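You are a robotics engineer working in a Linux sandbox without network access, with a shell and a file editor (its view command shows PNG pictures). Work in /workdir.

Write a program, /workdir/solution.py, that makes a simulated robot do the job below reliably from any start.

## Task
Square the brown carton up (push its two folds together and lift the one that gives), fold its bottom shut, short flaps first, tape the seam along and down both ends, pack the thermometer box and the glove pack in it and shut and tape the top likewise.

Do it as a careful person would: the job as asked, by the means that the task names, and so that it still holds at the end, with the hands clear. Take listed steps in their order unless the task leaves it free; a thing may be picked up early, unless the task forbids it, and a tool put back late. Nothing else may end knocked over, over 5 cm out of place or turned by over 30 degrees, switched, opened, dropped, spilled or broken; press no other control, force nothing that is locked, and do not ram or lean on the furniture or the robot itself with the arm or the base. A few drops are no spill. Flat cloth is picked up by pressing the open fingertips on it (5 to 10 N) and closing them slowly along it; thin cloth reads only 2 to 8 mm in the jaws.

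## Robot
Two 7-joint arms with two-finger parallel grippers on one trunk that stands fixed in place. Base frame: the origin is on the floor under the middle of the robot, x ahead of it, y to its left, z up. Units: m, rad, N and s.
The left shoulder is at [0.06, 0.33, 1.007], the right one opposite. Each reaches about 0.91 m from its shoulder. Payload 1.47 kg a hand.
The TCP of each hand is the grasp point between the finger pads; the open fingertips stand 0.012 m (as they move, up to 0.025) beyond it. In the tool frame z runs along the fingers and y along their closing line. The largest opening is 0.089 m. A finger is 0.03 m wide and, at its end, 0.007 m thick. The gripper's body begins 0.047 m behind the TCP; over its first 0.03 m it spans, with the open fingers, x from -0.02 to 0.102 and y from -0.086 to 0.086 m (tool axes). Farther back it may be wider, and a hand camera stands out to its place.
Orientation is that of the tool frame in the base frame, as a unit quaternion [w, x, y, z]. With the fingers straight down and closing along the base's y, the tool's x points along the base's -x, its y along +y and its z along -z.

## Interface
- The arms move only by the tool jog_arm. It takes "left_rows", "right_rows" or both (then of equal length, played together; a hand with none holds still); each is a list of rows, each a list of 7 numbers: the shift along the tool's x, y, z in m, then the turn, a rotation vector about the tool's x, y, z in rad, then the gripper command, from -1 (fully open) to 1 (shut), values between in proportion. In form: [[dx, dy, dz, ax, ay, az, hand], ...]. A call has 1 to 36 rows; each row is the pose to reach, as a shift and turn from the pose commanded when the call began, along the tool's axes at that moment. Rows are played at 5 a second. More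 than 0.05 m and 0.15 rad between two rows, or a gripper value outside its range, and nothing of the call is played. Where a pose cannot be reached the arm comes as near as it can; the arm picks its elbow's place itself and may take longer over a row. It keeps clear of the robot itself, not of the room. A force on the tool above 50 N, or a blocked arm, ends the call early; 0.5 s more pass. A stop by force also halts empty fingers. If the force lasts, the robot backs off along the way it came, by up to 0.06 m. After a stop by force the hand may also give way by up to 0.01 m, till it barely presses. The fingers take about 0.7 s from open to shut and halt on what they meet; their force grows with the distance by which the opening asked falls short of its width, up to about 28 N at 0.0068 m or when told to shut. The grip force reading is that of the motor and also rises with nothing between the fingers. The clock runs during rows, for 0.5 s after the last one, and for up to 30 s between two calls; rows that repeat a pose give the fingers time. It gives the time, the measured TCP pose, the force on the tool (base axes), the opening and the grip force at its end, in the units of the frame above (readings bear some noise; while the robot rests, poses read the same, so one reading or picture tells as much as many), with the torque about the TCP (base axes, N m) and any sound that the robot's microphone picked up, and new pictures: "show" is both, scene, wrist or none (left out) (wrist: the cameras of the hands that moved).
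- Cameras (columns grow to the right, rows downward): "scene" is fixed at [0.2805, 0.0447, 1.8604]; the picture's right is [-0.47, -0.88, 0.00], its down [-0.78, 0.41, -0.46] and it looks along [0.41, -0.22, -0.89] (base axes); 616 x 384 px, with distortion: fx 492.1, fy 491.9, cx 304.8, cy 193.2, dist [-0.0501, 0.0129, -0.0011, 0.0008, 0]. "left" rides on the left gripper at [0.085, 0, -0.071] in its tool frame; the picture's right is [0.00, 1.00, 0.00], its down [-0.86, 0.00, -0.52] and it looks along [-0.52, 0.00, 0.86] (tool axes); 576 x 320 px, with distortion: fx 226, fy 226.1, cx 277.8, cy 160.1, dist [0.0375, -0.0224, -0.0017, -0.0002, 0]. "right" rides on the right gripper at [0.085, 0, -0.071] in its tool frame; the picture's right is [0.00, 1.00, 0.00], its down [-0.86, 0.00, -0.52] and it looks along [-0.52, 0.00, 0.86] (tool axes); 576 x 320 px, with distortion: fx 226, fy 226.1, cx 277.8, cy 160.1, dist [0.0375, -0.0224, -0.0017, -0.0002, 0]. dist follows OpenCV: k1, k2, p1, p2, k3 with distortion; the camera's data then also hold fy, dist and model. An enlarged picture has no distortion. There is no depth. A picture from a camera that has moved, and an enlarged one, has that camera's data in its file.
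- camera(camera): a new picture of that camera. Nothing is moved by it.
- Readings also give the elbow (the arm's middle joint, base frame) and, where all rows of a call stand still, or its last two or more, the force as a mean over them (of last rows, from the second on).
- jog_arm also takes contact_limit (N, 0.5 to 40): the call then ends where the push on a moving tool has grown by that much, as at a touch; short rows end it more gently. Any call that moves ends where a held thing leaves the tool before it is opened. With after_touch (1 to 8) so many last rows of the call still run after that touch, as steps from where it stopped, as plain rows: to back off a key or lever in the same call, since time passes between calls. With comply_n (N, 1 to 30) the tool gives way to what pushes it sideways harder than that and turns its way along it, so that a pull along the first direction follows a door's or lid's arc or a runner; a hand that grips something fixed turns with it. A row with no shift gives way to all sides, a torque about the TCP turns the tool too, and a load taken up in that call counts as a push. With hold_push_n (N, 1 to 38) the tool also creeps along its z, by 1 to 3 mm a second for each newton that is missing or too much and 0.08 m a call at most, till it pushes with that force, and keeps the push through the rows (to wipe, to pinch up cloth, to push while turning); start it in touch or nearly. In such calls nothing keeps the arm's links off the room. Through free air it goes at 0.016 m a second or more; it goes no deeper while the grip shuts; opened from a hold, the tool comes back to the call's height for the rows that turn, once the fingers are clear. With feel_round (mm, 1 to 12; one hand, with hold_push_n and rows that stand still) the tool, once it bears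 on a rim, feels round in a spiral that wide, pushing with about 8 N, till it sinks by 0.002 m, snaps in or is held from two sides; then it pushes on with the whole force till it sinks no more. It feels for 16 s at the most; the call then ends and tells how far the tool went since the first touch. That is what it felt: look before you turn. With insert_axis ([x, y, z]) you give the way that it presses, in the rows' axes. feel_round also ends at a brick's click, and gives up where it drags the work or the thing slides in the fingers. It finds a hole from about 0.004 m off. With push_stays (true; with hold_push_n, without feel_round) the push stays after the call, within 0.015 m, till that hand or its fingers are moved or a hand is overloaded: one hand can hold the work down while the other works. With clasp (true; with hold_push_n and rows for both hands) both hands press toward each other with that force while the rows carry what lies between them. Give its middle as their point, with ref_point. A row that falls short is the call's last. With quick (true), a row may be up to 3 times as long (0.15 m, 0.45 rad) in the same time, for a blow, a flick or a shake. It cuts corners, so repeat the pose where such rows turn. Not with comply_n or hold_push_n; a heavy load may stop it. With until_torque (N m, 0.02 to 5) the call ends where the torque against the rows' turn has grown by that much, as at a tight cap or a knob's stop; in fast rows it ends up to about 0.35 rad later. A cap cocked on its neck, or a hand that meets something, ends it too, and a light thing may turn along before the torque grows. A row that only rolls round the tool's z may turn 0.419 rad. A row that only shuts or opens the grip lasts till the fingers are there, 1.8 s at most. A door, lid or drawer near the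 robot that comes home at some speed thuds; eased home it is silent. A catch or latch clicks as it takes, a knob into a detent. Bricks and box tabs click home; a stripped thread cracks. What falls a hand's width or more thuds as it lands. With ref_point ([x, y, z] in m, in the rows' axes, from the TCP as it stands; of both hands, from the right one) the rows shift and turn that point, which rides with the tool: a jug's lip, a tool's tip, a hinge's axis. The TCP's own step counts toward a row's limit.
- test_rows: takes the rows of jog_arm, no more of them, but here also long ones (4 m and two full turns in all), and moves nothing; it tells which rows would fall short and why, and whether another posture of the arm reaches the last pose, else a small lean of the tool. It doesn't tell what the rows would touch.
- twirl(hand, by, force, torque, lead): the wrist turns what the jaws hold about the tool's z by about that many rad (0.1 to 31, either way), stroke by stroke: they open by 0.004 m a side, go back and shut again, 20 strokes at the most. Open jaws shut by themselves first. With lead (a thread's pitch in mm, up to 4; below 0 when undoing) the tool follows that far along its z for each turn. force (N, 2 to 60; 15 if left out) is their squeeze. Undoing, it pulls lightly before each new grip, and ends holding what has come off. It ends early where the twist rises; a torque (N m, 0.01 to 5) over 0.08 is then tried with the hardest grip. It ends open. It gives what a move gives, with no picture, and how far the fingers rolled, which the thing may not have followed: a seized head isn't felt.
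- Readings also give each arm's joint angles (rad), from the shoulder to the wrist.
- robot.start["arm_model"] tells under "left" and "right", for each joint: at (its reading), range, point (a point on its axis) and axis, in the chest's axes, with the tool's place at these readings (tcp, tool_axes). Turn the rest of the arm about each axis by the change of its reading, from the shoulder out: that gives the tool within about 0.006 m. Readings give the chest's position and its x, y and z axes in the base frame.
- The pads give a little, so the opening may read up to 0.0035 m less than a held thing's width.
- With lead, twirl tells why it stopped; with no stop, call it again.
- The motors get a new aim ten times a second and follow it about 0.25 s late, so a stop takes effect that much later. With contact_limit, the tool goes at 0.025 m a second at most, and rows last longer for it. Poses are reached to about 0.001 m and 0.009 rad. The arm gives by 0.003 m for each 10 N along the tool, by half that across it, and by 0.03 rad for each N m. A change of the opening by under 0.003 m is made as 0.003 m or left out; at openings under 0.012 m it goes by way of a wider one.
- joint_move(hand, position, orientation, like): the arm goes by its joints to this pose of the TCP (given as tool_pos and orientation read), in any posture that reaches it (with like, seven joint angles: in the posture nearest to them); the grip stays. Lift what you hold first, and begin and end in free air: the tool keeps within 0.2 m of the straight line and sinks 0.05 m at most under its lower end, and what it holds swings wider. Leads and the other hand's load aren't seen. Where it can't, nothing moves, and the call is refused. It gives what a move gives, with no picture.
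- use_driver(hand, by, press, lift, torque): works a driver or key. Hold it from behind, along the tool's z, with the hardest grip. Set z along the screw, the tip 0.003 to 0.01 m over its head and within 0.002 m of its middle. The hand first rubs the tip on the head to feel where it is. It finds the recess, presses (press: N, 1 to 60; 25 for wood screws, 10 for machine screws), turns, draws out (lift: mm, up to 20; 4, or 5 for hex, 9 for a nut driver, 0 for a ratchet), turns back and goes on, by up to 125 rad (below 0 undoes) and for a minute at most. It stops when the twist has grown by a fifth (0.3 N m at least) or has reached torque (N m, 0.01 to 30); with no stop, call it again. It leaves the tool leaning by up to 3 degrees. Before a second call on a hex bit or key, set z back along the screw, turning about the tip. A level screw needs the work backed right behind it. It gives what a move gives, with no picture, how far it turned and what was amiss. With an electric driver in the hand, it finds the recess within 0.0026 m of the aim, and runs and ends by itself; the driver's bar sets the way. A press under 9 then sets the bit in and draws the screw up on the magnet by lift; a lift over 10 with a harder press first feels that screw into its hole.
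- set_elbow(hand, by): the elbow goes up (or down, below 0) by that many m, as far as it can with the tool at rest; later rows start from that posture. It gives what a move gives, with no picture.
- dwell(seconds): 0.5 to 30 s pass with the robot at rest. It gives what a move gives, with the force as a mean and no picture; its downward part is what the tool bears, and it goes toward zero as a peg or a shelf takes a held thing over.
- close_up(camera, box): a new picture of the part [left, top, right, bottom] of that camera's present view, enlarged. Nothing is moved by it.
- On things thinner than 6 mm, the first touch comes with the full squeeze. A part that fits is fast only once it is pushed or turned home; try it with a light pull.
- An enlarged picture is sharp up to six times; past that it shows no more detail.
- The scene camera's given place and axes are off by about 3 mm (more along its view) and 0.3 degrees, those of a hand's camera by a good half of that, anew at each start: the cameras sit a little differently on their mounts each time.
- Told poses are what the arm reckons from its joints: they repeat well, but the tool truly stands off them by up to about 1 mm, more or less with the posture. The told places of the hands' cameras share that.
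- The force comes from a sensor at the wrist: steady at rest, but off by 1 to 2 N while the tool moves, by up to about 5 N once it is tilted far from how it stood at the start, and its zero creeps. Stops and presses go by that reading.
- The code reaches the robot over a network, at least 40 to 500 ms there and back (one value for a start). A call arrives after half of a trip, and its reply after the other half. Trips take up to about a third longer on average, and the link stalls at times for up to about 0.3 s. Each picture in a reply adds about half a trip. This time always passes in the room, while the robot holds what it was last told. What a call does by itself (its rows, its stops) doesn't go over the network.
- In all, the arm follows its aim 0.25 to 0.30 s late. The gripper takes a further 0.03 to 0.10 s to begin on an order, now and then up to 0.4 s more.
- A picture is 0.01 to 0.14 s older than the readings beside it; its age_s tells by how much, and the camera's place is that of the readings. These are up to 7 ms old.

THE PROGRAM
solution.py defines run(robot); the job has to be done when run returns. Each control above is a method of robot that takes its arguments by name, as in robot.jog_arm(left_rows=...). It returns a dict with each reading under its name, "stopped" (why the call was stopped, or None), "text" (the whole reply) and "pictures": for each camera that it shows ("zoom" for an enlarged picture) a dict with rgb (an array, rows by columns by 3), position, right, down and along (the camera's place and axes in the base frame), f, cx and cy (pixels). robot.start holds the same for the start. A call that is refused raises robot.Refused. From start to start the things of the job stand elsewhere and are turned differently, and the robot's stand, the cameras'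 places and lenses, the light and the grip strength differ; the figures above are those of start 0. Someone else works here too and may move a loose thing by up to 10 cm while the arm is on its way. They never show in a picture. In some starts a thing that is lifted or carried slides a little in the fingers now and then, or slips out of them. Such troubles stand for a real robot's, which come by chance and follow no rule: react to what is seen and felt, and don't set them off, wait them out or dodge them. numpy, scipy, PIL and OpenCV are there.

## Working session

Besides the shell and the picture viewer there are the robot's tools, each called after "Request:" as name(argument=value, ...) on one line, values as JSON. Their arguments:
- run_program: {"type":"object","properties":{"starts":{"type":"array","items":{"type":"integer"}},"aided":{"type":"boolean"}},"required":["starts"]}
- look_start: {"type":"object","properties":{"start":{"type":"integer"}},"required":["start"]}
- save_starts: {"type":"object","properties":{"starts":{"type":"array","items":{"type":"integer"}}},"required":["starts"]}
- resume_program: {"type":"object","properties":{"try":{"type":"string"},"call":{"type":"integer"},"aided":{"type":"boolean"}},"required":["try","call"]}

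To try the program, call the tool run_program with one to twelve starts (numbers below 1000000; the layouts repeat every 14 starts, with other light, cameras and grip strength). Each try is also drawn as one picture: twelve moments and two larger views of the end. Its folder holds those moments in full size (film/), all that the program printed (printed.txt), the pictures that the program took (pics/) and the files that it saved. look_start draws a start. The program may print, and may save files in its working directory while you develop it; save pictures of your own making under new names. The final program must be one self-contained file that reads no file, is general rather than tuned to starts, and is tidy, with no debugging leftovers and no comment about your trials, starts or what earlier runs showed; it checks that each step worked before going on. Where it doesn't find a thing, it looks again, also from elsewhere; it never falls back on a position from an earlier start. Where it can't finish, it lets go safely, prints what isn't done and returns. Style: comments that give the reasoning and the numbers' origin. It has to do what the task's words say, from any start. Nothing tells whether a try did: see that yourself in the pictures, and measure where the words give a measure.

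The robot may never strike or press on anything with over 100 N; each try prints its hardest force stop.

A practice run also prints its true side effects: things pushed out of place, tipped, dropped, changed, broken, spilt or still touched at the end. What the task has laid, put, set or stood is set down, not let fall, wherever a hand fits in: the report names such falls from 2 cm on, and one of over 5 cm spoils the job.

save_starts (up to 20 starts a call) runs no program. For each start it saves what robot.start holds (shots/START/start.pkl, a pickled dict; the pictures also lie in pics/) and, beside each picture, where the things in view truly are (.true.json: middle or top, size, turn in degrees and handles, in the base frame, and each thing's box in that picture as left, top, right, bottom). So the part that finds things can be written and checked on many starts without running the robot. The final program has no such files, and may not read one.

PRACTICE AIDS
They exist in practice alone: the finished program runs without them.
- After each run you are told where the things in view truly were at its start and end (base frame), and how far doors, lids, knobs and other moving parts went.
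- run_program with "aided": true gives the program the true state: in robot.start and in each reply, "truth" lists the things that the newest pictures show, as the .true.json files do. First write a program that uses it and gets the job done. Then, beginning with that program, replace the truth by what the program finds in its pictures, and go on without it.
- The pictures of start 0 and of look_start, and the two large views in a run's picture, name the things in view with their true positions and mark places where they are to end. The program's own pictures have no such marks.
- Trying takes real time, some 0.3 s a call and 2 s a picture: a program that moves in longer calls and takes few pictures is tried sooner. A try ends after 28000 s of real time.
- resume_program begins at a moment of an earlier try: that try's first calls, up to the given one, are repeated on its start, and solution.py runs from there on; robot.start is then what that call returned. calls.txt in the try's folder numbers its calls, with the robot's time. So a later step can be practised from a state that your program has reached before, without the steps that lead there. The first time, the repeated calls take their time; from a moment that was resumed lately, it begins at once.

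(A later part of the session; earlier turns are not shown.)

```bash
cd /workdir/src; cat c_eyes.py
```

```text
# ------------------------------------------------------------------------------------------------------------
# Seeing: a thing is found by fitting the outline of its model to the outline of its colour in a picture
# ------------------------------------------------------------------------------------------------------------

# Hue and its tolerance in degrees, and least saturation, with the table taken as white. The least saturation is
# about half the thing's own, which puts the outline in the middle of a blurred edge.
COLOURS = {'brown': (30, 16, 0.24), 'red': (0, 13, 0.3), 'orange': (25, 12, 0.45),
           'teal': (188, 22, 0.17), 'purple': (260, 25, 0.15)}


def outside(shapes, pixels):
    """How far the pixels lie outside the union of some convex shapes (negative inside)."""
    distance = np.full(len(pixels), np.inf)
    for shape in shapes:
        hull = shape[cv2.convexHull(shape.astype(np.float32), returnPoints=False).ravel()]
        normals = (np.roll(hull, -1, axis=0) - hull)[:, ::-1] * [1, -1]
        normals /= np.linalg.norm(normals, axis=1, keepdims=True) + 1e-9
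        distance = np.minimum(distance, (pixels @ normals.T - np.sum(hull * normals, axis=1)).max(axis=1))
    return distance


def grown(mask, pixels):
    return cv2.dilate(mask.astype(np.uint8), np.ones((2 * pixels + 1,) * 2, np.uint8)) > 0


def slid(lies, x):
    """A pose on the table, varied by three unknowns."""
    return lies.about(lies.p, Z, 15 * x[2]) + 0.03 * np.array([*x[:2], 0])


class View:
    """A picture, freed of its distortion and its colour cast, and doubled in size so that outlines come out finer."""

    def __init__(self, picture, arms=()):
        self.eye = np.array(picture['position'])
        self.axes = np.column_stack([picture['right'], picture['down'], picture['along']])
        fx, fy = picture['f'], picture.get('fy', picture['f'])
        lens = np.array([[fx, 0, picture['cx']], [0, fy, picture['cy']], [0, 0, 1]])
        self.lens = np.diag([2, 2, 1]) @ lens
        rows, columns = picture['rgb'].shape[:2]
        source = cv2.initUndistortRectifyMap(lens, np.array(picture.get('dist', np.zeros(5)), float), None, self.lens,
                                             (2 * columns, 2 * rows), cv2.CV_32FC1)
        rgb = cv2.remap(cv2.GaussianBlur(picture['rgb'].astype(np.float32), (0, 0), 0.6), *source, cv2.INTER_LINEAR)
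        paleness = np.where(rgb.max(axis=2) < 250, rgb.min(axis=2), 0)
        white = rgb[paleness >= np.percentile(paleness, 88)].mean(axis=0)
        self.rgb = rgb / (white + 1e-3)
        self.hue, self.saturation, self.value = cv2.split(cv2.cvtColor(self.rgb, cv2.COLOR_RGB2HSV))
        # Nothing is known behind the black fingers, behind the arms and beyond the picture's edge.
        # A thin black line is a gap and hides nothing.
        black = grown(~grown(~grown(self.value < 0.13, 2), 7), 5)
        self.hidden = black | self.drawn(arms)
        self.hidden[[0, -1]] = self.hidden[:, [0, -1]] = True

    def project(self, points):
        seen = (points - self.eye) @ self.axes @ self.lens.T
        return seen[..., :2] / np.maximum(seen[..., 2:], 0.01)

    def on_level(self, pixels, z):
        """The points at height z that show at these pixels."""
        rays = np.column_stack([pixels, np.ones(len(pixels))]) @ np.linalg.inv(self.lens).T @ self.axes.T
        return self.eye + rays * (z - self.eye[2]) / np.minimum(rays[:, 2:], -1e-3)

    def drawn(self, parts):
        """The pixels that some convex parts cover; parts that reach behind the camera are left out."""
        mask = np.zeros(self.value.shape, np.uint8)
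        for part in parts:
            if np.all((part - self.eye) @ self.axes[:, 2] > 0.02):
                cv2.fillConvexPoly(mask, cv2.convexHull(self.project(part).round().astype(np.int32)), 1)
        return mask > 0

    def coloured(self, colour):
        hue, tolerance, saturation = COLOURS[colour]
        mask = (np.abs((self.hue - hue + 180) % 360 - 180) < tolerance) & (self.saturation > saturation) & ~self.hidden
        if colour == 'brown':  # green is at most 0.88 of red on card, even in the shade, and at least 0.91 on the floor
            mask &= self.rgb[..., 1] < 0.895 * self.rgb[..., 0]
        return cv2.morphologyEx(mask.astype(np.uint8), cv2.MORPH_OPEN, np.ones((3, 3), np.uint8)) > 0

    def patch(self, colour, z, reach, around, within):
        """The largest patch of a colour whose middle, taken at height z, lies within a distance of the point around,
        together with the patches in its reach. Gives its pixels, its middle and the heading of its long axis."""
        _, labels, stats, middles = cv2.connectedComponentsWithStats(self.coloured(colour).astype(np.uint8))
        places = self.on_level(middles, z)
        areas = stats[:, cv2.CC_STAT_AREA] * (np.linalg.norm((places - around)[:, :2], axis=1) < within)
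        areas[0] = 0
        if areas.max() < 150:
            return None
        in_reach = np.linalg.norm(places - places[areas.argmax()], axis=1) < reach
        mask = (in_reach & (areas > 0.06 * areas.max()))[labels]
        points = self.on_level(np.argwhere(mask)[::5, ::-1], z)
        x, y = np.linalg.eigh(np.cov(points[:, :2].T))[1][:, 1]
        return mask, points.mean(axis=0), np.degrees(np.arctan2(y, x))

    def fit(self, mask, guesses, varied, unknowns, parts):
        """The variation of one of the guesses whose convex parts have the mask's outline, or None.

        varied(guess, x) varies a guess by some unknowns, scaled so that 1 is a change that may well be.
        """
        # Slots, creases and lettering inside a patch are no outline.
        mask = cv2.morphologyEx(mask.astype(np.uint8), cv2.MORPH_CLOSE, np.ones((7, 7), np.uint8)) > 0
        outline = np.argwhere(mask & grown(~mask, 1) & ~grown(self.hidden, 4))[:, ::-1].astype(float)
        if len(outline) < 80:
            return None
        outline = outline[::len(outline) // 400 + 1]
        unity = np.eye(unknowns + 1)
        best, least = None, np.inf
        for guess in guesses:
            def misses(x):  # one more unknown lets blur thicken or thin the whole patch, by about a pixel
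                return outside(map(self.project, parts(varied(guess, x[:-1]))), outline) - x[-1]

            # Gauss-Newton steps that heed ever nearer points only (scale, in pixels), so that stray edges drop out.
            x = np.zeros(unknowns + 1)
            for scale in (60, 40, 30, 20, 14, 10, 7, 5, 4, 3, 3):
                miss, prior = misses(x), 4 * scale ** 2
                slopes = np.column_stack([misses(x + 0.001 * way) - miss for way in unity]) / 0.001
                weighted = slopes.T / (1 + (miss / scale) ** 2) ** 2
                x -= np.linalg.solve(weighted @ slopes + prior * unity, weighted @ miss + prior * x)
            found = varied(guess, x[:-1])
            drawn = self.drawn(parts(found)) & ~self.hidden
            strays = np.mean(1 - 1 / (1 + (misses(x) / 3) ** 2))
            empty, spilt = np.sum(drawn & ~mask) / (drawn.sum() + 1), np.mean(~grown(drawn, 3)[mask])
            # Lettering and glare leave up to two fifths of a pack's faces empty.
            if strays < 0.6 and empty < 0.45 and spilt < 0.15 and strays + empty + spilt < least:
                best, least = found, strays + empty + spilt
        return best

    def table_edge(self):
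        """The x of the table's near edge, where the dark floor gives way to the pale top."""
        xs = np.arange(0.38, 0.66, 0.002)
        grid = corners(xs, np.linspace(-0.6, 0.2, 41), [TABLE]).reshape(len(xs), -1, 3)
        u, v = self.project(grid).astype(np.float32).T
        seen = cv2.remap(np.where(self.hidden, np.nan, self.value).astype(np.float32), u, v, cv2.INTER_NEAREST,
                         borderValue=np.nan)
        rises = np.nansum(np.clip(seen[:, 4:] - seen[:, :-4], 0, 0.3), axis=0)
        return xs[2 + rises.argmax()] if rises.max() > 2 else None

    def carton(self, like, *others):
        """The carton, which is expected to be like the first one given, but may have the shape of the others."""
        patch = self.patch('brown', like.body.p[2], 0.16, like.centre, 0.3)
        if patch is None:
            return None
        mask, middle, long_axis = patch
        if like.deck == UPRIGHT:  # what lies in it makes no hole
            mask = binary_fill_holes(mask)

        def varied(box, x):
            skew, bend = box.play
            return Carton(box.centre + 0.05 * np.array([*x[:2], 0]), box.yaw + 20 * x[2], box.deck,
                          box.skew + skew * x[3], tuple(box.flaps + bend * x[4:]))

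        # It is looked for both where it is expected and where the patch is, in case it has been moved.
        guesses = [like, *others]
        guesses += [box._replace(centre=np.array([*middle[:2], TABLE]),
                                 yaw=box.yaw + (long_axis - box.yaw + 90) % 180 - 90) for box in guesses]
        return self.fit(mask, guesses, varied, 8, Carton.parts)

    def tape(self, box, s, z):
        """How much more the red exceeds the green on the carton's middle line, at this place, than beside it.

        That is about 1 on bare card and 2 on the brown tape, and white glare leaves it alone.
        """
        def warmth(ns):
            u, v = self.project(np.array([box.at(s, n, z) for n in ns])).astype(np.float32).T
            red, green, _ = np.median(cv2.remap(self.rgb, u, v, cv2.INTER_LINEAR).reshape(-1, 3), axis=0)
            return red - green

        beside = np.linspace(0.034, 0.054, 5)  # the tape is 0.048 wide
        return warmth(np.linspace(-0.014, 0.014, 9)) / warmth([*beside, *-beside])

    def taped(self, box):
        """Whether tape shows on most of the seam."""
        return np.median([self.tape(box, s, 0) for s in np.linspace(-0.09, 0.09, 7)]) > 1.5

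    def packed(self, box, pack):
        """Whether the pack's colour shows in the carton's mouth, on an eighth or more of the 4800 pixels of its top."""
        mouth = [box.at(s * LENGTH / 2, n * WIDTH / 2, 0) for s in (-1, 1) for n in (-1, 1)]
        return np.sum(self.coloured(pack.colour) & self.drawn([np.array(mouth)])) > 600

    def pack(self, pack):
        """The pose of the middle of the pack's underside, with x pointing away from the robot."""
        patch = self.patch(pack.colour, TABLE + pack.height, 0.14, 0.7 * X, 0.4)
        if patch is None:
            return None
        mask, middle, long_axis = patch

        def lettering(lies):  # the white half bears some, the table on the other side of the coloured half doesn't
            half = self.drawn([lies.carry(corners((-0.07, 0.07), (0.005, 0.022), [pack.height]))])
            detail = np.abs(cv2.Laplacian(cv2.GaussianBlur(self.value, (0, 0), 2), cv2.CV_32F))
            return detail[half & ~self.hidden & ~mask].sum()

        guesses = [Pose(middle + pack.width / 4 * heading(yaw + 90) - pack.height * Z, turn(Z, yaw))
                   for yaw in (long_axis, long_axis + 180)]
        fits = [self.fit(mask, [guess], slid, 3, lambda lies: pack.parts(lies, self.eye)) for guess in guesses]
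        lies = max((found for found in fits if found is not None), key=lettering, default=None)
        return None if lies is None else lies if lies.R[0, 0] > 0 else lies.about(lies.p, Z, 180)

    def held_pack(self, pack, middle, along):
        """By how much a pack in the jaws lies farther along than it should, if the middle of its top is at middle.

        Its far end shows this. Gives None if that is not seen; it nears the picture's top at about 0.012.
        """
        pixels = np.argwhere(self.coloured(pack.colour))[:, ::-1]
        points = self.on_level(pixels, middle[2]) - middle
        own = np.abs(points @ np.cross(Z, along)) < pack.width / 2
        if own.sum() < 500 or np.percentile(pixels[own, 1], 0.3) < 15:
            return None
        return np.percentile(points[own] @ along, 99.7) - pack.length / 2

    def gun(self):
        """The pose of the tape gun on the table."""
        patch = self.patch('red', TABLE + 0.05, 0.2, np.array([0.7, -0.5, 0]), 0.4)
        if patch is None:
            return None
        mask, middle, long_axis = patch
        # The red parts' middle lies 0.08 ahead of the handle's, and their long axis 12 degrees left of it.
        guesses = [resting_gun(middle - 0.08 * heading(yaw), yaw - 12, 0) for yaw in (long_axis, long_axis + 180)]
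        lies = self.fit(mask, guesses, slid, 3, lambda lies: [lies.carry(GUN_HANDLE), lies.carry(GUN_HUB)])
        roll = self.patch('orange', TABLE + 0.06, 0.1, middle, 0.2)
        if lies is not None or roll is None:
            return lies
        # If it has tumbled, little of the hub shows, and the orange roll has to tell how it rests.
        yaw = np.degrees(np.arctan2(*(roll[1] - middle)[1::-1]))
        guesses = [resting_gun(roll[1] - 0.13 * heading(yaw), yaw, turned) for turned in (90, 180, 270)]
        return self.fit(mask | roll[0], guesses, slid, 3, lambda lies: [lies.carry(GUN_HANDLE), lies.carry(GUN_ROLL)])

    def held_gun(self, tool, grip):
        """The tool's pose in the frame of the gun that it holds, which may have sagged or slid from the pose grip."""
        def varied(pose, x):
            return pose.about(pose.p, Y, 6 * x[3]) + x[:3] * [0.01, 0.002, 0.002]

        def hub(pose):
            return [tool.carry((GUN_HUB - pose.p) @ pose.R)]

        # The hub fills half the picture's height. The handle is left out: the fingers' shine spoils its outline.
        _, labels = cv2.connectedComponents(self.coloured('red').astype(np.uint8))
        counts = np.bincount(labels[self.drawn(hub(grip))], minlength=2)
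        return self.fit(labels == 1 + counts[1:].argmax(), [grip], varied, 4, hub)


def looking(place, side, slant, distance, camera):
    """The tool pose for a view of a place from some side, slanted off the vertical, with the camera toward camera.

    The camera looks 31 degrees off the fingers; 23 put the place in the half of the picture that they leave free.
    """
    back = sin(slant) * unit(side) + cos(slant) * Z
    return put(CAMERA, frame(-back, camera) @ turn(Y, 23), place + distance * back)


class Eyes:
    """The cameras. latest is the view that was taken last."""

    def __init__(self, rig):
        self.rig, self.latest = rig, None

    def view(self, camera):
        picture = self.rig.take(self.rig.robot.camera(camera=camera))['pictures'][camera]
        arms = [part for hand in self.rig.hands if hand.side != camera for part in hand.arm_parts()]
        self.latest = View(picture, arms)
        return self.latest

    def seek(self, name, hand, place, find, side=180):
        """What find makes of the first view of the place in which it finds anything.

        The hand looks from that side and from either side of it, from 0.45 away, where its camera sees a metre of
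        the table. Then the fixed camera, which is coarser, has its turn.
        """
        hand.opening = OPEN
        for aside, slant in ((0, 24), (-40, 30), (40, 30)):
            try:
                hand.go(looking(place, heading(side + aside), slant, 0.45, heading(side + aside)))
            except NoWay:
                continue
            if (found := find(self.view(hand.side))) is not None:
                return found
        hand.park()
        if (found := find(self.view('scene'))) is None:
            raise Trouble(f'the {name} is not to be seen')
        return found
```

```bash
cd /workdir/src; sed -n 1,310p d_job.py
```

```text
# ------------------------------------------------------------------------------------------------------------
# The job
# ------------------------------------------------------------------------------------------------------------

# The parts of the table at which a camera is pointed first; each view covers 0.3 and more around them.
PACK_AREA, CARTON_AREA, GUN_AREA = np.array([(0.68, 0.07, TABLE), (0.65, -0.25, TABLE), (0.72, -0.58, TABLE)])

# The tool's pose in the gun's frame: the jaws take the handle near the frame and lean back along it by 46 degrees,
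# just short of where the palm meets it. That lean lets the right wrist follow the gun all round the carton.
GUN_GRIP = Pose(np.array([0.045, 0, 0.005]), frame((sin(46), 0, -cos(46)), X))


class Job:
    """Its steps return True when they see that their aim is reached; otherwise they work toward it."""

    def __init__(self, robot):
        self.rig = Rig(robot)
        self.left, self.right = self.rig.hands
        self.eyes = Eyes(self.rig)
        self.edge = None  # x of the table's near edge
        self.gun_place = None  # where the tape gun belongs, while it is away from there
        self.fold_heights = itertools.cycle((0, 0.001, -0.001, 0.002))  # the arm's own error is about 0.001

    @property
    def box(self):
        return self.rig.carton

    @box.setter
    def box(self, carton):
        self.rig.carton = carton

    def steps(self):
        """Each step with the number of rounds that it may take: those it needs, and three or more for troubles."""
        return [('square the carton up', self.square_up, 14),
                ('shut and tape its bottom', self.shut, 6),
                ('turn it over', self.turn_over, 6),
                ('pack the thermometer box', lambda: self.put_in(PACKS[0], 0), 6),
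                ('pack the glove pack', lambda: self.put_in(PACKS[1], PACKS[0].height), 6),
                ('shut and tape its top', self.shut, 7),
                ('put the tape gun back', self.stow_gun, 4)]

    def at_work(self, skew=90):
        """The standing carton at the place where it is worked on.

        That is as near as the table's edge allows, and between the packs and the gun. Its seam points at the left
        shoulder, so that the left hand can hold it from one end while the right one tapes it from the side.
        A skewed carton is longer and stands a little nearer, to keep its right flap in reach.
        """
        centre = np.array([max(0.605, self.edge + 0.095), -0.19, TABLE]) + 0.05 * cos(skew) * heading(154)
        return Carton(centre, 154, self.box.deck or BOTTOM_UP, skew, self.box.flaps)

    def find_carton(self, *others):
        """Looks for the carton near where it was left. It may also have the shape of the others."""
        like = self.box
        if not self.left.holds:
            self.left.park()
        side = 180 if like.deck == LYING else like.yaw  # along the seam, no wall is seen edge-on
        self.box = self.eyes.seek('carton', self.right, like.body.p, lambda view: view.carton(like, *others), side)
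        return self.box

    # Squaring up --------------------------------------------------------------------------------------------

    def square_up(self):
        if self.edge is None:
            self.box = Carton(CARTON_AREA, -90, LYING, 2)
            self.left.park()
            self.edge = self.eyes.seek('table', self.right, self.box.centre - 0.05 * X, View.table_edge)
        # Both hands reach the folds here, and the walls lie wholly on the table.
        flat = Carton(np.array([max(0.605, self.edge + 0.07), -0.27, TABLE]), -90, LYING, 2)
        box = self.find_carton(flat, flat._replace(skew=40), self.at_work(45))
        if box.deck == BOTTOM_UP:
            return self.set_square(box)
        if box.skew > 25:
            self.stand(box)
        elif np.linalg.norm(box.centre - flat.centre) > 0.025 or abs(box.yaw - flat.yaw) > 7:
            self.drag(box, flat)
        else:
            self.push_folds(box)
        return False

    def drag(self, box, goal):
        """Slides the flat carton under both open fingertips, which hold it better than the table does."""
        right = self.right
        start, end = (put((0, 0, tip(OPEN)), frame(-Z, -flat.n), flat.centre + 2 * CARD * Z) for flat in (box, goal))
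        right.go(start + 0.08 * Z, start, end)
        right.move(start + 0.008 * Z, step=0.02, rest=2)
        right.tare()
        right.press(-Z, 12, 2200)
        # If it has been moved meanwhile, the planned stroke could take it over the table's edge.
        seen = self.eyes.view('scene').carton(box)
        if seen is not None and np.linalg.norm(seen.centre - box.centre) > 0.03:
            box = seen
        right.move(right.aim.about(box.centre, Z, goal.yaw - box.yaw) + (goal.centre - box.centre), step=0.008, rest=1)
        self.box = goal

    def push_folds(self, box):
        """Pushes the flat carton's two folds together and lifts the right one, which gives.

        The left fold ends a long wall that lies on the table, and stays down against the left fingers. The right
        fold ends a short wall, and rises on a circle round that wall's other crease. The hands aim closer together
        than the folds are, by overlap, so that the arms' give keeps up a push of 5 to 15 N.
        """
        left, right, s = self.left, self.right, box.s
        left.opening = right.opening = 0.045  # two fingertips on each fold, so that the carton cannot turn
        span = LENGTH + WIDTH - 2 * CARD
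        lead = (-EDGE, 0, tip(0.045))
        stop = put(lead, leaning(-s, 5, -s), box.centre - span / 2 * s + CARD * Z)
        push = put(lead, leaning(s, 13, s), box.centre + span / 2 * s + (0.0092 + next(self.fold_heights)) * Z)

        def lifted(angle, overlap):
            return push + (WIDTH - CARD) * ((cos(angle) - 1) * s + (sin(angle) - sin(2)) * Z) - overlap / 2 * s

        left.go(stop - 0.012 * s + 0.08 * Z, stop, stop + 0.2 * Z)
        right.go(push + 0.012 * s + 0.08 * Z, push, lifted(86, 0.012))
        for height, step in ((0.02, 0.04), (0, 0.01)):
            self.rig.move({left: [stop - 0.012 * s + height * Z], right: [push + 0.012 * s + height * Z]}, step, rest=1)
        self.rig.tare()
        self.rig.move({left: [stop + 0.003 * s], right: [push - 0.003 * s]}, step=0.003, rest=2)
        self.rig.move({left: [stop + 0.006 * s + 0.006 * Z, stop + 0.014 * s + 0.006 * Z],
                       right: [lifted(4.5, 0.012), lifted(4.5, 0.028)]}, step=0.002, rest=2)
        # The left hand leans ever farther back, out of the way of the wall that rises in front of it.
        for angle, overlap, lean in ((10, 0.028, 5), (20, 0.028, 5), (30, 0.024, 5), (45, 0.018, 5),
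                                     (60, 0.014, 10), (74, 0.013, 17), (86, 0.013, 17)):
            self.rig.move({left: [put(lead, leaning(-s, lean, -s), stop.carry(lead) + overlap / 2 * s + 0.003 * Z)],
                           right: [lifted(angle, overlap)]}, step=0.008, rest=1)
            if not 1.5 < right.force @ s < 26:  # the fold has slipped off the fingers, or it does not give
                break
        # The creases spring back by some 46 degrees; the right hand follows them, so that nothing snaps.
        self.rig.move({left: [left.aim - 0.004 * s], right: [lifted(min(angle, 60), 0.008), lifted(min(angle, 40), 0)]},
                      step=0.01)
        self.rig.move({left: [left.aim - 0.02 * s], right: [right.aim + 0.03 * s]}, step=0.01)
        self.rig.move({left: [left.aim + 0.16 * Z], right: [right.aim + 0.08 * Z]})
        self.box = box._replace(skew=40, centre=box.centre - WIDTH / 2 * (1 - cos(40)) * s)

    @staticmethod
    def pinching(box, side, along, bend):
        """The pose for pinching the upper long flap on the left (side -1) or right (1), along from its middle.

        The hand leans toward the near end, in the flap's plane; the fingertips reach halfway down to the crease.
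        """
        hinge = side * WIDTH / 2 * heading(box.skew) + WALL / 2 * Z
        pose = Pose(hinge + along * X + 0.045 * Z, leaning(X, 35 if side > 0 else 40, -X))
        return box.body.holding(pose.about(hinge, side * X, bend))

    def pinch(self, goals):
        self.rig.move({hand: [pose.back(0.07)] for hand, pose in goals.items()}, step=0.02)
        self.rig.approach({hand: [pose] for hand, pose in goals.items()}, 10)  # brushing a short flap takes up to 8 N
        if not all(hand.grip('flap', CARD, 0.002) for hand in goals):
            self.unpinch(*goals)
            raise Trouble('no flap is between the fingers')

    def unpinch(self, *hands):
        for hand in hands:
            hand.jaws(0.025)
        self.rig.move({hand: [hand.aim.back(0.08)] for hand in hands}, step=0.02)

    def stand(self, box):
        """Lifts the half-open carton by a bottom flap and stands it, bottom up, at the work place."""
        right = self.right
        standing = self.at_work(box.skew)
        grip, goal = (self.pinching(shape, 1, 0.01, box.flaps[2]) for shape in (box, standing))
        right.opening = 0.03
        right.go(grip.back(0.1) + 0.1 * Z, grip.back(0.07), grip, grip + 0.25 * Z)
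        self.pinch({right: grip})
        right.move(grip + 0.25 * Z, step=0.03)  # high enough for its 0.24 from flap to flap to swing down
        right.swing(goal + 0.12 * Z, goal)
        right.move(goal + 0.025 * Z, step=0.02, rest=2)
        right.touch(goal - 0.01 * Z)
        self.unpinch(right)
        self.box = standing

    def set_square(self, box):
        """Tells whether the carton stands square at the work place; if not, puts that right by its long flaps.

        The creases spring back by some 46 degrees, so they are bent by as much past square. From a narrow skew the
        hands would meet if they gripped where that needs them; then they grip farther apart and go half the way.
        """
        work, square = self.at_work(box.skew), abs(box.skew - 90) < 8
        if square and np.linalg.norm(box.centre - work.centre) < 0.015 and abs(box.yaw - work.yaw) < 5:
            return True
        grips, peak = ((0.006, -0.038), 110) if box.skew < 55 else ((0.035, 0.015), 137)
        skews = () if square else (*np.linspace(box.skew, peak, 8), peak, *np.linspace(peak, peak - 48, 5))
        way = [box, work, *map(self.at_work, skews)]
        # Holding the flaps at least 4 degrees out keeps the wrists 0.02 apart.
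        paths = {hand: [self.pinching(shape, side, along, min(box.flaps[1 + side], -4)) for shape in way]
                 for hand, side, along in zip((self.right, self.left), (1, -1), grips)}
        for hand, path in paths.items():
            hand.opening = 0.032
            hand.go(path[0].back(0.09) + 0.02 * Z, *path)
        self.pinch({hand: path[0] for hand, path in paths.items()})
        # Lifted a little, it cannot trip over the flaps that it stands on.
        self.rig.move({hand: [pose + 0.008 * Z for pose in path] for hand, path in paths.items()}, step=0.008, rest=1)
        self.rig.move({hand: path[-1:] for hand, path in paths.items()}, step=0.004)
        self.box = way[-1]
        self.unpinch(*paths)
        return False

    # Shutting and taping ------------------------------------------------------------------------------------

    def shut(self):
        """Folds the upper flaps in and tapes them. Let go untaped, the long flaps spring back to about 50 degrees."""
        sprung = [self.box._replace(flaps=(50, 88, right, 88)) for right in (50, 0)] if self.box.flaps[0] > 25 else []
        box = self.find_carton(*sprung)
        if box.flaps[0] > 25 and self.eyes.latest.taped(box) and self.sealed(box):
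            return True
        if box.flaps[0] < 25:
            if not self.set_square(box):
                return False
            self.fold_short_flaps(box)
            self.fold_left_flap(box)
        self.fold_right_flap(box)
        self.fetch_gun()
        self.tape(self.box)
        self.box = self.box._replace(flaps=FOLDED)
        self.left.park()
        self.set_down(self.right)
        self.gun_place = None
        return False

    def sealed(self, box):
        """Whether tape shows all along the seam and 0.03 down both ends. Each hand looks at the half on its side."""
        for hand, end, side, camera in ((self.right, -1, 1.2 * box.n - box.s, X), (self.left, 1, box.s, box.s)):
            hand.opening = OPEN
            hand.go(looking(box.at(end * LENGTH / 2, 0, -0.02), side, 40, 0.24, camera))
            view = self.eyes.view(hand.side)
            hand.park()
            seen = view.carton(box) or box
            places = [(s, 0) for s in np.arange(0.01, 0.1, 0.02)] + [((LENGTH + CARD) / 2, -z) for z in (0.012, 0.03)]
            if min(view.tape(seen, end * s, z) for s, z in places) < 1.22:  # low, as an end wall may be in the shade
                return False
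        return True

    def fold_short_flaps(self, box):
        """Pushes both short flaps in; the right hand stays on the far one and so holds the carton.

        The fingertips follow arcs round the creases, given by how far inside the wall and how high they are. They
        keep 0.024 right of the seam, where the left flap will not come down on them.
        """
        left, right, s, n = self.left, self.right, box.s, box.n

        def near(x, z):
            return put((0, 0, tip(SHUT)), leaning(s, 55, -n), box.at(LENGTH / 2 - x, 0.024, z - 0.005))

        def far(x, z):  # the far finger of the open jaws does it, which keeps the hand within reach
            return put((0, -OPEN / 2, tip(OPEN)), frame(-Z, n), box.at(x - LENGTH / 2, 0.024, z - 0.005))

        left.opening, right.opening = SHUT, OPEN
        right.go(far(-0.02, 0.1), far(-0.02, 0.05), far(0.06, 0))
        left.go(near(-0.05, 0.09), near(-0.03, 0.05), near(0.03, 0))
        self.rig.approach({left: [near(-0.026, 0.05)], right: [far(-0.02, 0.05)]})
        self.rig.tare()
        self.rig.move({left: [near(-0.006, 0.05), near(0.01, 0.045), near(0.025, 0.034)],
                       right: [far(0.0, 0.048), far(0.015, 0.042), far(0.03, 0.03)]}, step=0.008, rest=1)
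        left.move(near(0.032, 0.018), near(0.033, 0.0), step=0.008, rest=1)
        right.move(far(0.042, 0.016), far(0.054, 0.005), far(0.06, -0.006), step=0.008, rest=2)
        self.box = box._replace(flaps=(box.flaps[0], 47, box.flaps[2], 47))
        if min(left.force @ Z, right.force @ Z) < 1.5:  # a folded flap pushes up with about 4 N
            raise Trouble('a short flap is not under the fingers')
        left.move(near(0.02, 0.02), near(-0.05, 0.09), step=0.015, rest=1)

    @staticmethod
    def folding(box, angle):
        """The pose for holding the near end of the left flap when that is bent in by the angle."""
        hinge = box.at(0, -WIDTH / 2, -0.001)
        return Pose(hinge + 0.085 * box.s + 0.047 * Z, leaning(box.s, 70, box.s)).about(hinge, -box.s, angle)

    def fold_left_flap(self, box):
        """Brings the left flap down over the short ones and holds it there, which frees the right hand."""
        left, right = self.left, self.right
        arc = [self.folding(box, angle) for angle in np.linspace(box.flaps[0], 70, 9)]
        left.opening = 0.04
        left.go(arc[0].back(0.08), *arc)
        self.pinch({left: arc[0]})
        left.move(*arc[1:], step=0.008, rest=1)
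        self.box = box._replace(flaps=(40, 88, box.flaps[2], 88))
        right.move(right.aim + 0.05 * Z, step=0.015)
        right.opening = SHUT
        right.move(right.aim + 0.05 * Z)

    def fold_right_flap(self, box):
        """Pushes the right flap down. The left hand then takes over, with a fingertip on each long flap."""
        left, right, s, n = self.left, self.right, box.s, box.n

        def push(x, z):  # leaning away from the left hand
            fingers = leaning(n - 0.7 * s, 25, n)[:, 2]
            return put((0, 0, tip(SHUT)), frame(fingers, np.cross(s, fingers)), box.at(-0.03, WIDTH / 2 - x, z))

        def hold(across, z):  # at the near end, leaning away from where the tape begins
            return put((EDGE, 0, tip(0.04)), leaning(s, 30, s), box.at(0.07, across, z))

        if not left.holds:
            right.opening = SHUT
            right.go(push(-0.06, 0.11), push(0.042, 0.006))
        right.move(push(-0.06, 0.11), push(-0.055, 0.055), rest=1)
        arc = ((-0.02, 0.055), (-0.005, 0.052), (0.01, 0.044), (0.02, 0.034), (0.03, 0.022), (0.038, 0.012),
               (0.042, 0.006))
        right.move(*(push(x, z) for x, z in arc), step=0.008, rest=1)
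        self.box = box._replace(flaps=(45, 88, 45, 88), centre=box.centre - 0.005 * n)  # the push shifts it that far
        if left.holds:
            left.move(self.folding(box, 55), self.folding(box, 40), step=0.008)
            self.unpinch(left)
        left.opening = 0.04
        left.go(hold(-0.03, 0.085) + 0.04 * s, hold(0, 0))
        left.move(hold(-0.022, 0.065), rest=2)
        left.tare()
        left.move(hold(-0.016, 0.04), hold(-0.008, 0.02), hold(0, 0.002), step=0.008, rest=2)
        left.press(-Z, 14)  # the flaps take half; the rest holds the carton on the table against the roller's push
        if left.pose.p[2] > hold(0, 0.008).p[2]:
```

```bash
cd /workdir/src; sed -n 310,600p d_job.py; cat ../dev/res.py ../dev/inst.py ../dev/s6.py ../dev/tail.py; cat ../dev/lg.sh
```

```text
        if left.pose.p[2] > hold(0, 0.008).p[2]:
            raise Trouble('the long flaps do not go down')
        right.move(push(0.03, 0.03), push(-0.03, 0.1), step=0.015)

    def fetch_gun(self):
        lies = self.take(self.right, 'tape gun', GUN_AREA, View.gun, lambda lies: lies.holding(GUN_GRIP), 0.06, 0.022)
        self.gun_place = self.gun_place or lies
        self.plan_return(GUN_GRIP)
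        self.right.move(self.right.aim + 0.15 * Z, step=0.02, rest=2)

    def plan_return(self, grip):
        berth = self.gun_place.holding(grip)
        self.right.way_back = [berth + 0.15 * Z, berth]

    def tape(self, box):
        """Rolls one strip up the far end, along the seam and down the near end, and cuts it there.

        The roller sticks the tape down from about 3 N on. Each of the three faces is found by pressing on it.
        """
        left, right, s, n = self.left, self.right, box.s, box.n
        held = GUN_GRIP
        end = (LENGTH + CARD) / 2 + ROLLER_RADIUS
        leg = 0.049  # half the wall's height, so that the two strips meet on each end

        def gun(x, z, tilt):
            """The tool's pose with the roller's axis at x along the seam and z over it, and the nose down by tilt."""
            nose = -s * cos(tilt) - Z * sin(tilt)
            axes = np.column_stack([nose, np.cross(n, nose), n])
            return Pose(box.at(x, 0, z) + axes @ (held.p - ROLLER), axes @ held.R)

        start = gun(-end - 0.02, -leg, 88)
        right.swing(start + 0.15 * n + 0.03 * Z, start, gun(-end, 0.012, 88), gun(0, 0.012, 88),
                    gun(end, 0.012, 42), gun(end, -leg, 42))
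        left.press(-Z, 14)
        # The gun sags and may slide in the jaws, so it is looked at before it comes near, and again before it touches.
        for gap, step in ((0.02, 0.025), (0.008, 0.005)):
            held = self.eyes.view('right').held_gun(right.pose, held)
            if held is None:
                raise Trouble('the tape gun has slid far in the fingers')
            self.plan_return(held)
            right.move(gun(-end - gap, -leg, 88), step=step, rest=2)

        # Up the far end, with the gun hanging straight down, round the edge, and on to the middle of the seam.
        right.tare()
        right.press(s, 5.5, 750)  # the long gun makes the arm soft across it
        first = (right.aim.p - gun(0, 0, 88).p) @ s
        right.move(gun(first, -0.004, 88), step=0.004, rest=2)
        right.move(gun(first - 0.006, 0.004, 88), gun(first - 0.004, 0.016, 88), gun(first + 0.012, 0.016, 88),
                   step=0.005, rest=2)
        right.press(-Z, 8)
        top = (right.aim.p - gun(0, 0, 88).p) @ Z
        right.move(gun(0.0, top, 88), step=0.008)

        # The tape holds the flaps now. The left hand makes way and holds the carton beside the seam, over a wall.
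        out = unit(0.8 * s - n)
        side = put((EDGE, 0, tip(SHUT)), leaning(out, 35, out), box.at(0.04, -0.06, 0))
        left.move(left.aim + 0.025 * Z, step=0.008)
        left.opening = SHUT
        left.move(left.aim + 0.05 * Z + 0.03 * s)
        left.go(side + 0.07 * Z + 0.03 * out, side)
        left.move(side + 0.015 * Z, rest=2)
        left.tare()
        left.move(side - 0.004 * Z, step=0.004, rest=2)
        left.press(-Z, 18, 2200)

        # The gun tilts forward on the way, so that on the near end the roller touches and the blade does not.
        last = first + 2 * (end - 0.007)  # first lies 0.007 inside the far end, for the press
        right.move(gun(0.03, top, 80), gun(0.06, top, 60), gun(0.09, top, 42), gun(last - 0.008, top, 42),
                   step=0.006, rest=2)
        right.move(gun(last + 0.004, top + 0.003, 42), gun(last + 0.016, top, 42), gun(last + 0.016, -0.008, 42),
                   step=0.005, rest=2)
        right.tare()
        right.press(-s, 5.5, 750)
        last = (right.aim.p - gun(0, 0, 42).p) @ s
        right.move(gun(last, -leg, 42), step=0.005, rest=1)
        right.move(gun(last + 0.003, -leg, 56), step=0.004, rest=1)  # this brings the blade on to the tape
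        right.move(gun(end + 0.025, -leg, 56), step=0.008)
        right.move(gun(end + 0.03, 0.05, 70), gun(0.05, 0.06, 88) + 0.1 * n)
        left.move(side + 0.03 * Z, side + 0.07 * Z + 0.06 * out, step=0.015)

    def stow_gun(self):
        """The gun goes back after each strip, so there is work here only if it has slipped on its way."""
        if self.gun_place is not None:
            self.fetch_gun()
            self.set_down(self.right)
            self.gun_place = None
        return True

    # Turning over -------------------------------------------------------------------------------------------

    def turn_over(self):
        """The carton has one outline either way up; bottom up, tape lies across where else its mouth is."""
        shut = self.find_carton()._replace(deck=BOTTOM_UP, flaps=FOLDED)
        if self.eyes.latest.taped(shut):
            self.box = shut
            self.flip(shut)
            return False
        if self.box.deck != UPRIGHT:
            self.box = shut._replace(deck=UPRIGHT, flaps=UNFOLDED)
        return self.set_square(self.box)

    def flip(self, box):
        """Clasps the carton by its long walls and turns it end over end.

        The two right fingertips drive it by the roll of the wrist; one edge of the left fingers is the other bearing.
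        """
        left, right, s, n = self.left, self.right, box.s, box.n
        height = 0.092  # of the axis: 0.02 inside the walls, and near the middle of the carton's 0.175
        axis = box.centre + height * Z
        spindle = put((0, 0, tip(0.02)), frame(-n, s), axis + (WIDTH + CARD) / 2 * n)
        pivot = put((-EDGE, 0, tip(SHUT)), frame(0.72 * n - 0.38 * s - 0.58 * Z, -n), axis - (WIDTH + CARD) / 2 * n)
        rise = 0.085 * Z  # its corners are 0.143 from the axis
        rolled = [(spindle + rise).about(axis + rise, n, angle) for angle in np.linspace(0, 180, 7)]
        right.opening, left.opening = 0.02, SHUT
        right.go(spindle + 0.05 * n + 0.08 * Z, spindle, *rolled, rolled[-1] - rise)
        left.go(pivot - 0.04 * n + 0.08 * Z, pivot, pivot + rise)
        self.rig.approach({left: [pivot - 0.02 * n], right: [spindle + 0.02 * n]})
        self.rig.tare()
        squeeze = 0.0
        for _ in range(6):
            clasp = (right.force - left.force) @ n / 2
            if clasp > 9:  # many times its weight
                break
            squeeze += min(0.004, (11 - clasp) / 2500)
            self.rig.move({left: [pivot + squeeze * n], right: [spindle - squeeze * n]}, step=0.005, rest=2)
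        else:
            raise Trouble('the carton is not between the hands')
        self.rig.move({left: [left.aim + rise], right: [right.aim + rise]}, step=0.015, rest=1)
        right.move(*(pose - squeeze * n for pose in rolled[1:]), rest=1)
        self.box = box._replace(deck=UPRIGHT, flaps=UNFOLDED)
        drop = rise + (2 * height - BOTTOM_UP) * Z
        self.rig.move({left: [left.aim - drop + 0.01 * Z], right: [right.aim - drop + 0.01 * Z]}, step=0.015, rest=1)
        self.rig.move({left: [left.aim - 0.011 * Z], right: [right.aim - 0.011 * Z]}, step=0.003, rest=1)
        self.rig.move({left: [left.aim - 0.03 * n], right: [right.aim + 0.03 * n]}, step=0.006)
        self.rig.move({left: [left.aim - 0.02 * n + 0.1 * Z], right: [right.aim + 0.03 * n + 0.1 * Z]})

    # Packing ------------------------------------------------------------------------------------------------

    def put_in(self, pack, stack):
        """Lays the pack along the middle of the carton, on what is in it already, which is stack high."""
        box, left = self.find_carton(), self.left
        if self.eyes.latest.packed(box, pack):
            return True
        if max(box.flaps[0], box.flaps[2]) > -12:
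            self.spread_flaps(box)
        self.right.park()
        # It is held by its top 0.01 only, and the hand leans, so that fingers and camera get deep into the carton.
        fingertip, hold = (0, 0, tip(pack.width)), (pack.height - 0.01) * Z

        def grip_for(lies):
            return put(fingertip, leaning(-lies.R[:, 0], 26, lies.R[:, 0]), lies.p + hold)

        self.take(left, pack.name, PACK_AREA, lambda view: view.pack(pack), grip_for, 0.078, pack.width)
        left.way_back = [left.aim + 0.06 * Z, left.aim]
        left.move(left.aim + 0.06 * Z, step=0.02, rest=1)
        self.off_middle(pack)
        box = self.find_carton()  # it may have been brushed or moved meanwhile
        self.right.park()
        on_floor = put(fingertip, leaning(box.s, 26, -box.s), box.centre - 0.005 * box.s + 2 * CARD * Z + hold)
        above = on_floor + (UPRIGHT + FLAP + 0.013) * Z
        raised = Pose(np.array([min(left.aim.p[0], 0.68), left.aim.p[1], above.p[2]]), left.aim.R)  # within reach
        left.move(raised, above, step=0.025, rest=2)
        left.way_back = [above, raised, *left.way_back]
        # Either end of the pack has 0.02 of room and the hand has less, so they share what it lies off the middle.
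        shift = self.off_middle(pack) / 2 * box.s
        above, on_floor = above + shift, on_floor + shift
        # The knuckles come to rest on the walls when the pack is 0.011 off the floor.
        self.rig.approach({left: [above, on_floor + (max(stack, 0.011) + 0.012) * Z]}, 10)
        left.touch(on_floor + 0.011 * Z, 5)
        left.jaws(pack.width + 0.006)
        left.move(left.aim + 0.028 * Z, step=0.008)
        left.jaws(0.02)  # narrow knuckles pass between the flaps
        left.move(above, step=0.02)
        return False

    def off_middle(self, pack):
        """How far ahead of its proper place the pack lies in the left hand. Much of that would let it tip out."""
        tool = self.left.pose
        off = self.eyes.view('left').held_pack(pack, tool.carry((0, 0, tip(pack.width))) + 0.01 * Z,
                                               unit(tool.R[:, 0] * (X + Y)))
        if off is None or abs(off) > 0.025:
            raise Trouble(f'the {pack.name} is not held by its middle')
        return off

    def spread_flaps(self, box):
        """Bends the long flaps out by 50 degrees. They spring back by half, which leaves room for the knuckles."""
        left, right, s, n = self.left, self.right, box.s, box.n
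        leans = {left: (-1, leaning(0.9 * s - n, 27, -n)), right: (1, leaning(n, 17, n))}

        def both(*way):  # the fingertips' way: how far outside the walls, and how high over them
            return {hand: [put((EDGE, 0, tip(SHUT)), R, box.at(0, side * (WIDTH / 2 + x), z)) for x, z in way]
                    for hand, (side, R) in leans.items()}

        arc = ((-0.022, 0.048), (0.0, 0.047), (0.017, 0.043), (0.032, 0.035), (0.043, 0.026))
        for hand in (right, left):
            hand.opening = SHUT
            hand.go(*both((0.018, 0.11), *arc)[hand])
        self.rig.move(both((-0.022, 0.1), (-0.022, 0.08)), step=0.02)
        self.rig.approach(both(arc[0]))
        self.rig.move(both(*arc[1:]), step=0.008, rest=1)
        self.rig.move(both((0.01, 0.06), (0.02, 0.12)), step=0.015, rest=1)
        self.box = box._replace(flaps=(-24, 0, -24, 0))

    # Taking things up and letting go ------------------------------------------------------------------------

    def take(self, hand, name, place, find, grip_for, opening, width):
        """Finds a thing near a place, looks at it again from close above and grips it. Gives the pose it lay in."""
        lies = self.eyes.seek(name, hand, place, find)
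        for _ in range(6):
            grip = grip_for(lies)
            hand.opening = opening
            if hand is self.left and self.box.near(hand.points(grip), 0):
                self.pull_clear(hand, lies, grip)
                seen = None
            else:
                hand.go(grip + 0.11 * Z, grip)
                seen = find(self.eyes.view(hand.side))
            if seen is None:
                lies = self.eyes.seek(name, hand, lies.p, find)
                continue
            (distance, angle), lies = lies.apart(seen), seen
            if distance > 0.025 or angle > 0.2:  # it has been moved: look again from right above it
                continue
            grip = grip_for(lies)
            hand.move(grip + 0.045 * Z, step=0.02, rest=1)
            if not hand.touch(grip, 8) and hand.grip(name, width, 0.005):
                return lies
            hand.jaws(opening)
            hand.move(grip + 0.11 * Z, step=0.02)
        raise Trouble(f'the {name} is not to be gripped')

    def pull_clear(self, hand, lies, grip):
        """Slides a pack away from the carton under the fingertips, till there is room for the knuckles beside it."""
        away = lies.R[:, 1] * np.sign(lies.R[:, 1] @ -self.box.n)
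        pull = next((far for far in np.arange(0.02, 0.12, 0.01)
                     if not self.box.near(hand.points(grip + far * away), 0.012)), 0.12)
        # The hand leans as the spread flap does, and presses on the pack's trailing half, so that it cannot tip.
        top = put((EDGE, 0, tip(hand.opening)), leaning(away, 25, away), lies.p - 0.008 * away + 0.04 * Z)
        hand.go(top.back(0.13), top, top + pull * away)
        self.rig.approach({hand: [top.back(0.008)]})
        hand.tare()
        hand.press(-Z, 7, 2200)
        hand.move(hand.aim + pull * away, step=0.006, rest=1)
        hand.move(hand.aim.back(0.04), step=0.02)

    def set_down(self, hand):
        """Takes the hand's load back to the table, feels it land there and leaves it."""
        *way, berth = hand.way_back
        hand.swing(*way, berth)
        hand.move(*way[1:], berth + 0.025 * Z, step=0.02, rest=1)
        hand.touch(berth - 0.01 * Z, 3.5)
        hand.jaws(min(hand.width + 0.025, 0.078))
        hand.move(way[-1], step=0.03)

    def release(self, hand):
        """Takes the hand off the work so that nothing falls or is dragged along."""
        push = np.maximum(hand.force, [-np.inf, -np.inf, 0])  # a load's weight is no push
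        if hand.holds == 'flap':
            hand.touch(hand.aim - 0.25 * Z)
            self.unpinch(hand)
        elif np.linalg.norm(push) > 5:  # more than the sensor is ever off
            hand.move(hand.aim + 0.025 * unit(push), step=0.005)
        if hand.holds:
            self.set_down(hand)

    def let_go(self):
        """Frees and parks both hands, as far as they will go; one with a load comes last."""
        for hand in sorted(self.rig.hands, key=lambda hand: hand.holds not in (None, 'flap')):
            try:
                self.release(hand)
                hand.park()
            except (Trouble, self.rig.robot.Refused) as trouble:
                print(f'While letting go with the {hand.side} hand: {trouble}')


def run(robot):
    job = Job(robot)
    steps = job.steps()
    for k, (name, step, rounds) in enumerate(steps):
        for _ in range(rounds):
            try:
                if step():
                    break
            except (Trouble, robot.Refused) as trouble:
                print(f'While trying to {name}: {trouble}')
                job.let_go()
        else:
            print('Not done:', '; '.join(name for name, _, _ in steps[k:]))
            break
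    job.let_go()
# resume support: RES = (first step, deck, flaps, edge)
_jinit = Job.__init__
def jinit(self, robot):
    _jinit(self, robot); FIRST[0] = RES[0]; self.edge = RES[3]
    self.box = Carton(np.array([0.605, -0.19, TABLE]), 154, RES[1], 90, RES[2]); JOB.append(self)
    for h in self.rig.hands: h.tare()
JOB = []; Job.__init__ = jinit


# ---- development instrumentation (not part of the final program)
import traceback, sys, pickle, builtins
LOG = open('log.txt', 'w'); CALLS = [0]; SOUNDS = []
def fmt(w): return np.array2string(np.round(np.asarray(w, float), 3), separator=' ', suppress_small=True, max_line_width=200) if isinstance(w, (float, np.ndarray, tuple, list)) and np.asarray(w).dtype.kind in 'fi' else str(w)
def log(*words): builtins.print(*[fmt(w) for w in words], file=LOG, flush=True)
def note(*words): log('NOTE', *words); builtins.print(*[fmt(w) for w in words])
def print(*words):
    tb = sys.exc_info()[2]
    note(*[str(w)[:150] for w in words], CALLS[0], ' '.join(f'{f.name}:{f.lineno}' for f in traceback.extract_tb(tb)[1:4]) if tb else '')
def T_(rig): return {t['name'].replace('brown carton ', ''): t for t in rig.readings.get('truth') or []}
def state(rig):
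    T = T_(rig); out = ''
    for n, t in sorted(T.items()):
        if 'now' in t and abs(t['now']) > 1.5 and 'wall' not in n:
            out += ''.join(w[0] if w not in ('bottom', 'top') else w[0].upper() for w in n.split()[:2]) + '%.0f ' % t['now']
    sk = [T[n]['now'] for n in ('left wall', 'right wall') if n in T] + [180 - T[n]['now'] for n in ('back wall',) if n in T]
    if sk: out += 'sk%.0f ' % sk[0]
    for n, k in (('thermometer box', 'Th'), ('glove pack', 'Gl'), ('red tape gun', 'Gun')):
        if n in T: out += k + '(%.3f,%.3f,%.3f,%.0f,%.0f) ' % (*T[n]['centre'], T[n]['yaw'], T[n].get('tilt', 0))
    if 'brown carton' in T:
        t = T['brown carton']; c = np.array(t['centre'])
        if 'back wall' in T: c = (c + T['back wall']['centre']) / 2
        out += f"{'C' if 'back wall' in T else 'F'}{fmt(c)} y{t['yaw']:.0f} t{t['tilt']}"
    return out
def where():
    f = sys._getframe(2); out = []
    while f:
        if isinstance(f.f_locals.get('self'), Job): out.append(f'{f.f_code.co_name}:{f.f_lineno}')
        f = f.f_back
    return out[0] if out else '-'
_take = Rig.take
def take(self, reply):
    r = _take(self, reply); CALLS[0] += 1; SOUNDS.extend((reply.get('heard') or '').replace(',', ' ').split())
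    if not reply.get('pictures'):
        A = np.eye(3) if self.carton is None else np.array([self.carton.s, self.carton.n, Z])
        log(CALLS[0], where(), *[np.round(A @ h.force).astype(int).tolist().__repr__().replace(' ', '') + f'{h.width*1000:.0f}' for h in self.hands], state(self), reply.get('heard') or '', ('STOP ' + reply['stopped'][:50]) if reply['stopped'] else '')
    return r
Rig.take = take
_view = Eyes.view; LAST = {}; LOOKS = []
def view(self, camera):
    v = _view(self, camera); LAST['rig'] = self.rig; LAST['n'] = LAST.get('n', 0) + 1; LAST['cam'] = camera
    return v
Eyes.view = view
def wrap(name):
    orig = getattr(View, name)
    def f(self, *a, **k):
        r = orig(self, *a, **k); rig = LAST['rig']; T = T_(rig); out = [r]
        if isinstance(r, Carton): out = [r.centre[:2], 'y%.1f sk%.0f d%.2f' % (r.yaw, r.skew, r.deck), np.round(r.flaps).astype(int).tolist().__repr__(), '|', re.sub(r'\w+\(.*?\) ', '', state(rig))]
        elif name == 'held_gun' and r is not None: out = [r.p - GUN_GRIP.p, 'rot%.1f' % np.degrees(rotvec(r.R @ GUN_GRIP.R.T))[1]]
        elif isinstance(r, Pose):
            t = T.get(a[0].name if name == 'pack' else 'red tape gun'); out = [r.p, 'y%.1f' % np.degrees(np.arctan2(r.R[1, 0], r.R[0, 0])), '|', t and t.get('handles', t['centre']), t and t['yaw']]
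        log(CALLS[0], 'SEE', LAST['n'], LAST['cam'], name, *out)
        LOOKS.append((LAST['n'], LAST['cam'], name, [tuple(x) if isinstance(x, tuple) else x for x in a], k, list(T.values()), {h.side: h.arm_parts() for h in rig.hands}))
        pickle.dump(LOOKS, open('looks.pkl', 'wb'))
        return r
    setattr(View, name, f)
for _n in ('carton', 'pack', 'gun', 'held_gun', 'table_edge', 'held_pack'): wrap(_n)
_tape = View.tape
def tape(self, *a):
    r = _tape(self, *a); log(CALLS[0], 'TAPE', '%.3f %.3f %.2f' % (*a[1:], r)); return r
View.tape = tape
_steps = Job.steps; DONE = []; FIRST = [0]
def steps(self):
    def wrapped(name, step):
        def f():
            r = step()
            if r:
                log('NOTE DONE', name, CALLS[0], SOUNDS, state(self.rig))
                DONE.append(f'{CALLS[0]}' + ''.join(s[0] for s in SOUNDS if s != 'rip')); SOUNDS.clear()
            return r
        return f
    return [(name, wrapped(name, step), n) for name, step, n in _steps(self)][FIRST[0]:]
Job.steps = steps
_chain = Chain.__init__
Chain.__init__ = lambda self, start, side: _chain(self, start if 'arm_model' in start else START6, side)
START6={'arm_model': {'left': {'at': [0.50423, -0.08465, 0.02391, 1.9806, 0.00017, 1.24233, -2.6166], 'range': [[-3.05433, 3.05433], [-2.02458, 2.05949], [-3.05433, 3.05433], [-0.05236, 3.15905], [-3.05433, 3.05433], [-1.65806, 3.10669], [-3.05433, 3.05433]], 'point': [[0.06, 0.33, 0.0], [0.06, 0.33, 0.0], [0.0383, 0.342, 0.292], [0.0835, 0.3156, 0.2964], [0.3853, 0.1397, 0.2604], [0.3853, 0.1397, 0.2604], [0.4513, 0.1014, 0.1637]], 'axis': [[0.0, 0.0, -1.0], [0.4831, 0.8756, 0.0], [0.0741, -0.0409, -0.9964], [0.5038, 0.8638, 0.002], [-0.8189, 0.4769, 0.3194], [0.5037, 0.8639, 0.0018], [-0.0038, 0.0001, 1.0]], 'slides': [False, False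, False, False, False, False, False], 'tcp': [0.4518, 0.1014, 0.0139], 'tool_axes': [[-1.0, 0.003, -0.0038], [0.003, 1.0, -0.0001], [0.0038, -0.0001, -1.0]]}, 'right': {'at': [1.309, -0.7086, -0.76149, 2.21238, -0.46862, 1.49348, -2.42025], 'range': [[-3.05433, 3.05433], [-2.02458, 2.05949], [-3.05433, 3.05433], [-0.05236, 3.15905], [-3.05433, 3.05433], [-1.65806, 3.10669], [-3.05433, 3.05433]], 'point': [[0.06, -0.33, 0.0], [0.06, -0.33, 0.0], [0.0106, -0.5142, 0.2225], [0.0531, -0.4957, 0.2472], [0.3366, -0.2929, 0.2898], [0.3366, -0.2929, 0.2898], [0.3938, -0.2428, 0.1928]], 'axis': [[0.0, 0.0, 1.0], [-0.9659, 0.2588, 0.0], [-0.1684, -0.6286, 0.7592], [-0.5636, 0.6934, 0.4491], [0.7487, 0.6584, -0.0769], [-0.6604, 0.7509, -0.0015], [0.0011, -0.0009, -1.0]], 'slides': [False, False, False, False, False, False, False], 'tcp': [0.3939, -0.2429, 0.043], 'tool_axes': [[-1.0, 0.0, -0.0011], [0.0, 1.0, -0.0009], [0.0011, -0.0009, -1.0]]}}, 'chest position': [-0.0, -0.0001, 1.0071], 'chest axes': [[1.0, -0.0004, 0.0], [0.0004, 1.0, 0.0], [0.0, 0.0, 1.0]]}
_run = run
def run(robot):
    try:
        _run(robot)
    except Exception as e:
        note('EXC', repr(e), [(f.name, f.lineno) for f in traceback.extract_tb(e.__traceback__)][-5:])
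    note('STEPS', ' '.join(DONE))
#!/bin/bash
# lg.sh run from to [grep]  : compact log
d=$(ls -d /workdir/runs/$1* 2>/dev/null | head -1); [ "$1" = last ] && d=$(ls -dt /workdir/runs/* | head -1)
awk -v a=${2:-0} -v b=${3:-9999} '($1+0>=a && $1+0<=b && $1!="NOTE")' $d/log.txt | grep -E "${4:-.}" | sed -E 's/ +/ /g; s/\[ /[/g; s/([^0-9])0\.([0-9])/\1.\2/g; s/ t(0|90|180)\b//; s/fold_//; s/_flaps//; s/_carton//; s/(rip,? ?)/r/g; s/stopped in row//' | python3 -c "
import sys,re
last=None
for l in sys.stdin:
    l=l.rstrip(); m=re.match(r'(\d+ \S+ \S+ \S+ )(.* y-?\d+(?: t\d+)?)(.*)',l)
    if m and ' SEE ' not in l:
        toks=re.findall(r'[CF]\[.*?\]|\S+',m.group(2)); new=[t for t in toks if last is None or t not in last]; last=toks
        l=m.group(1)+' '.join(new)+m.group(3)
    print(l[:190])
"
```

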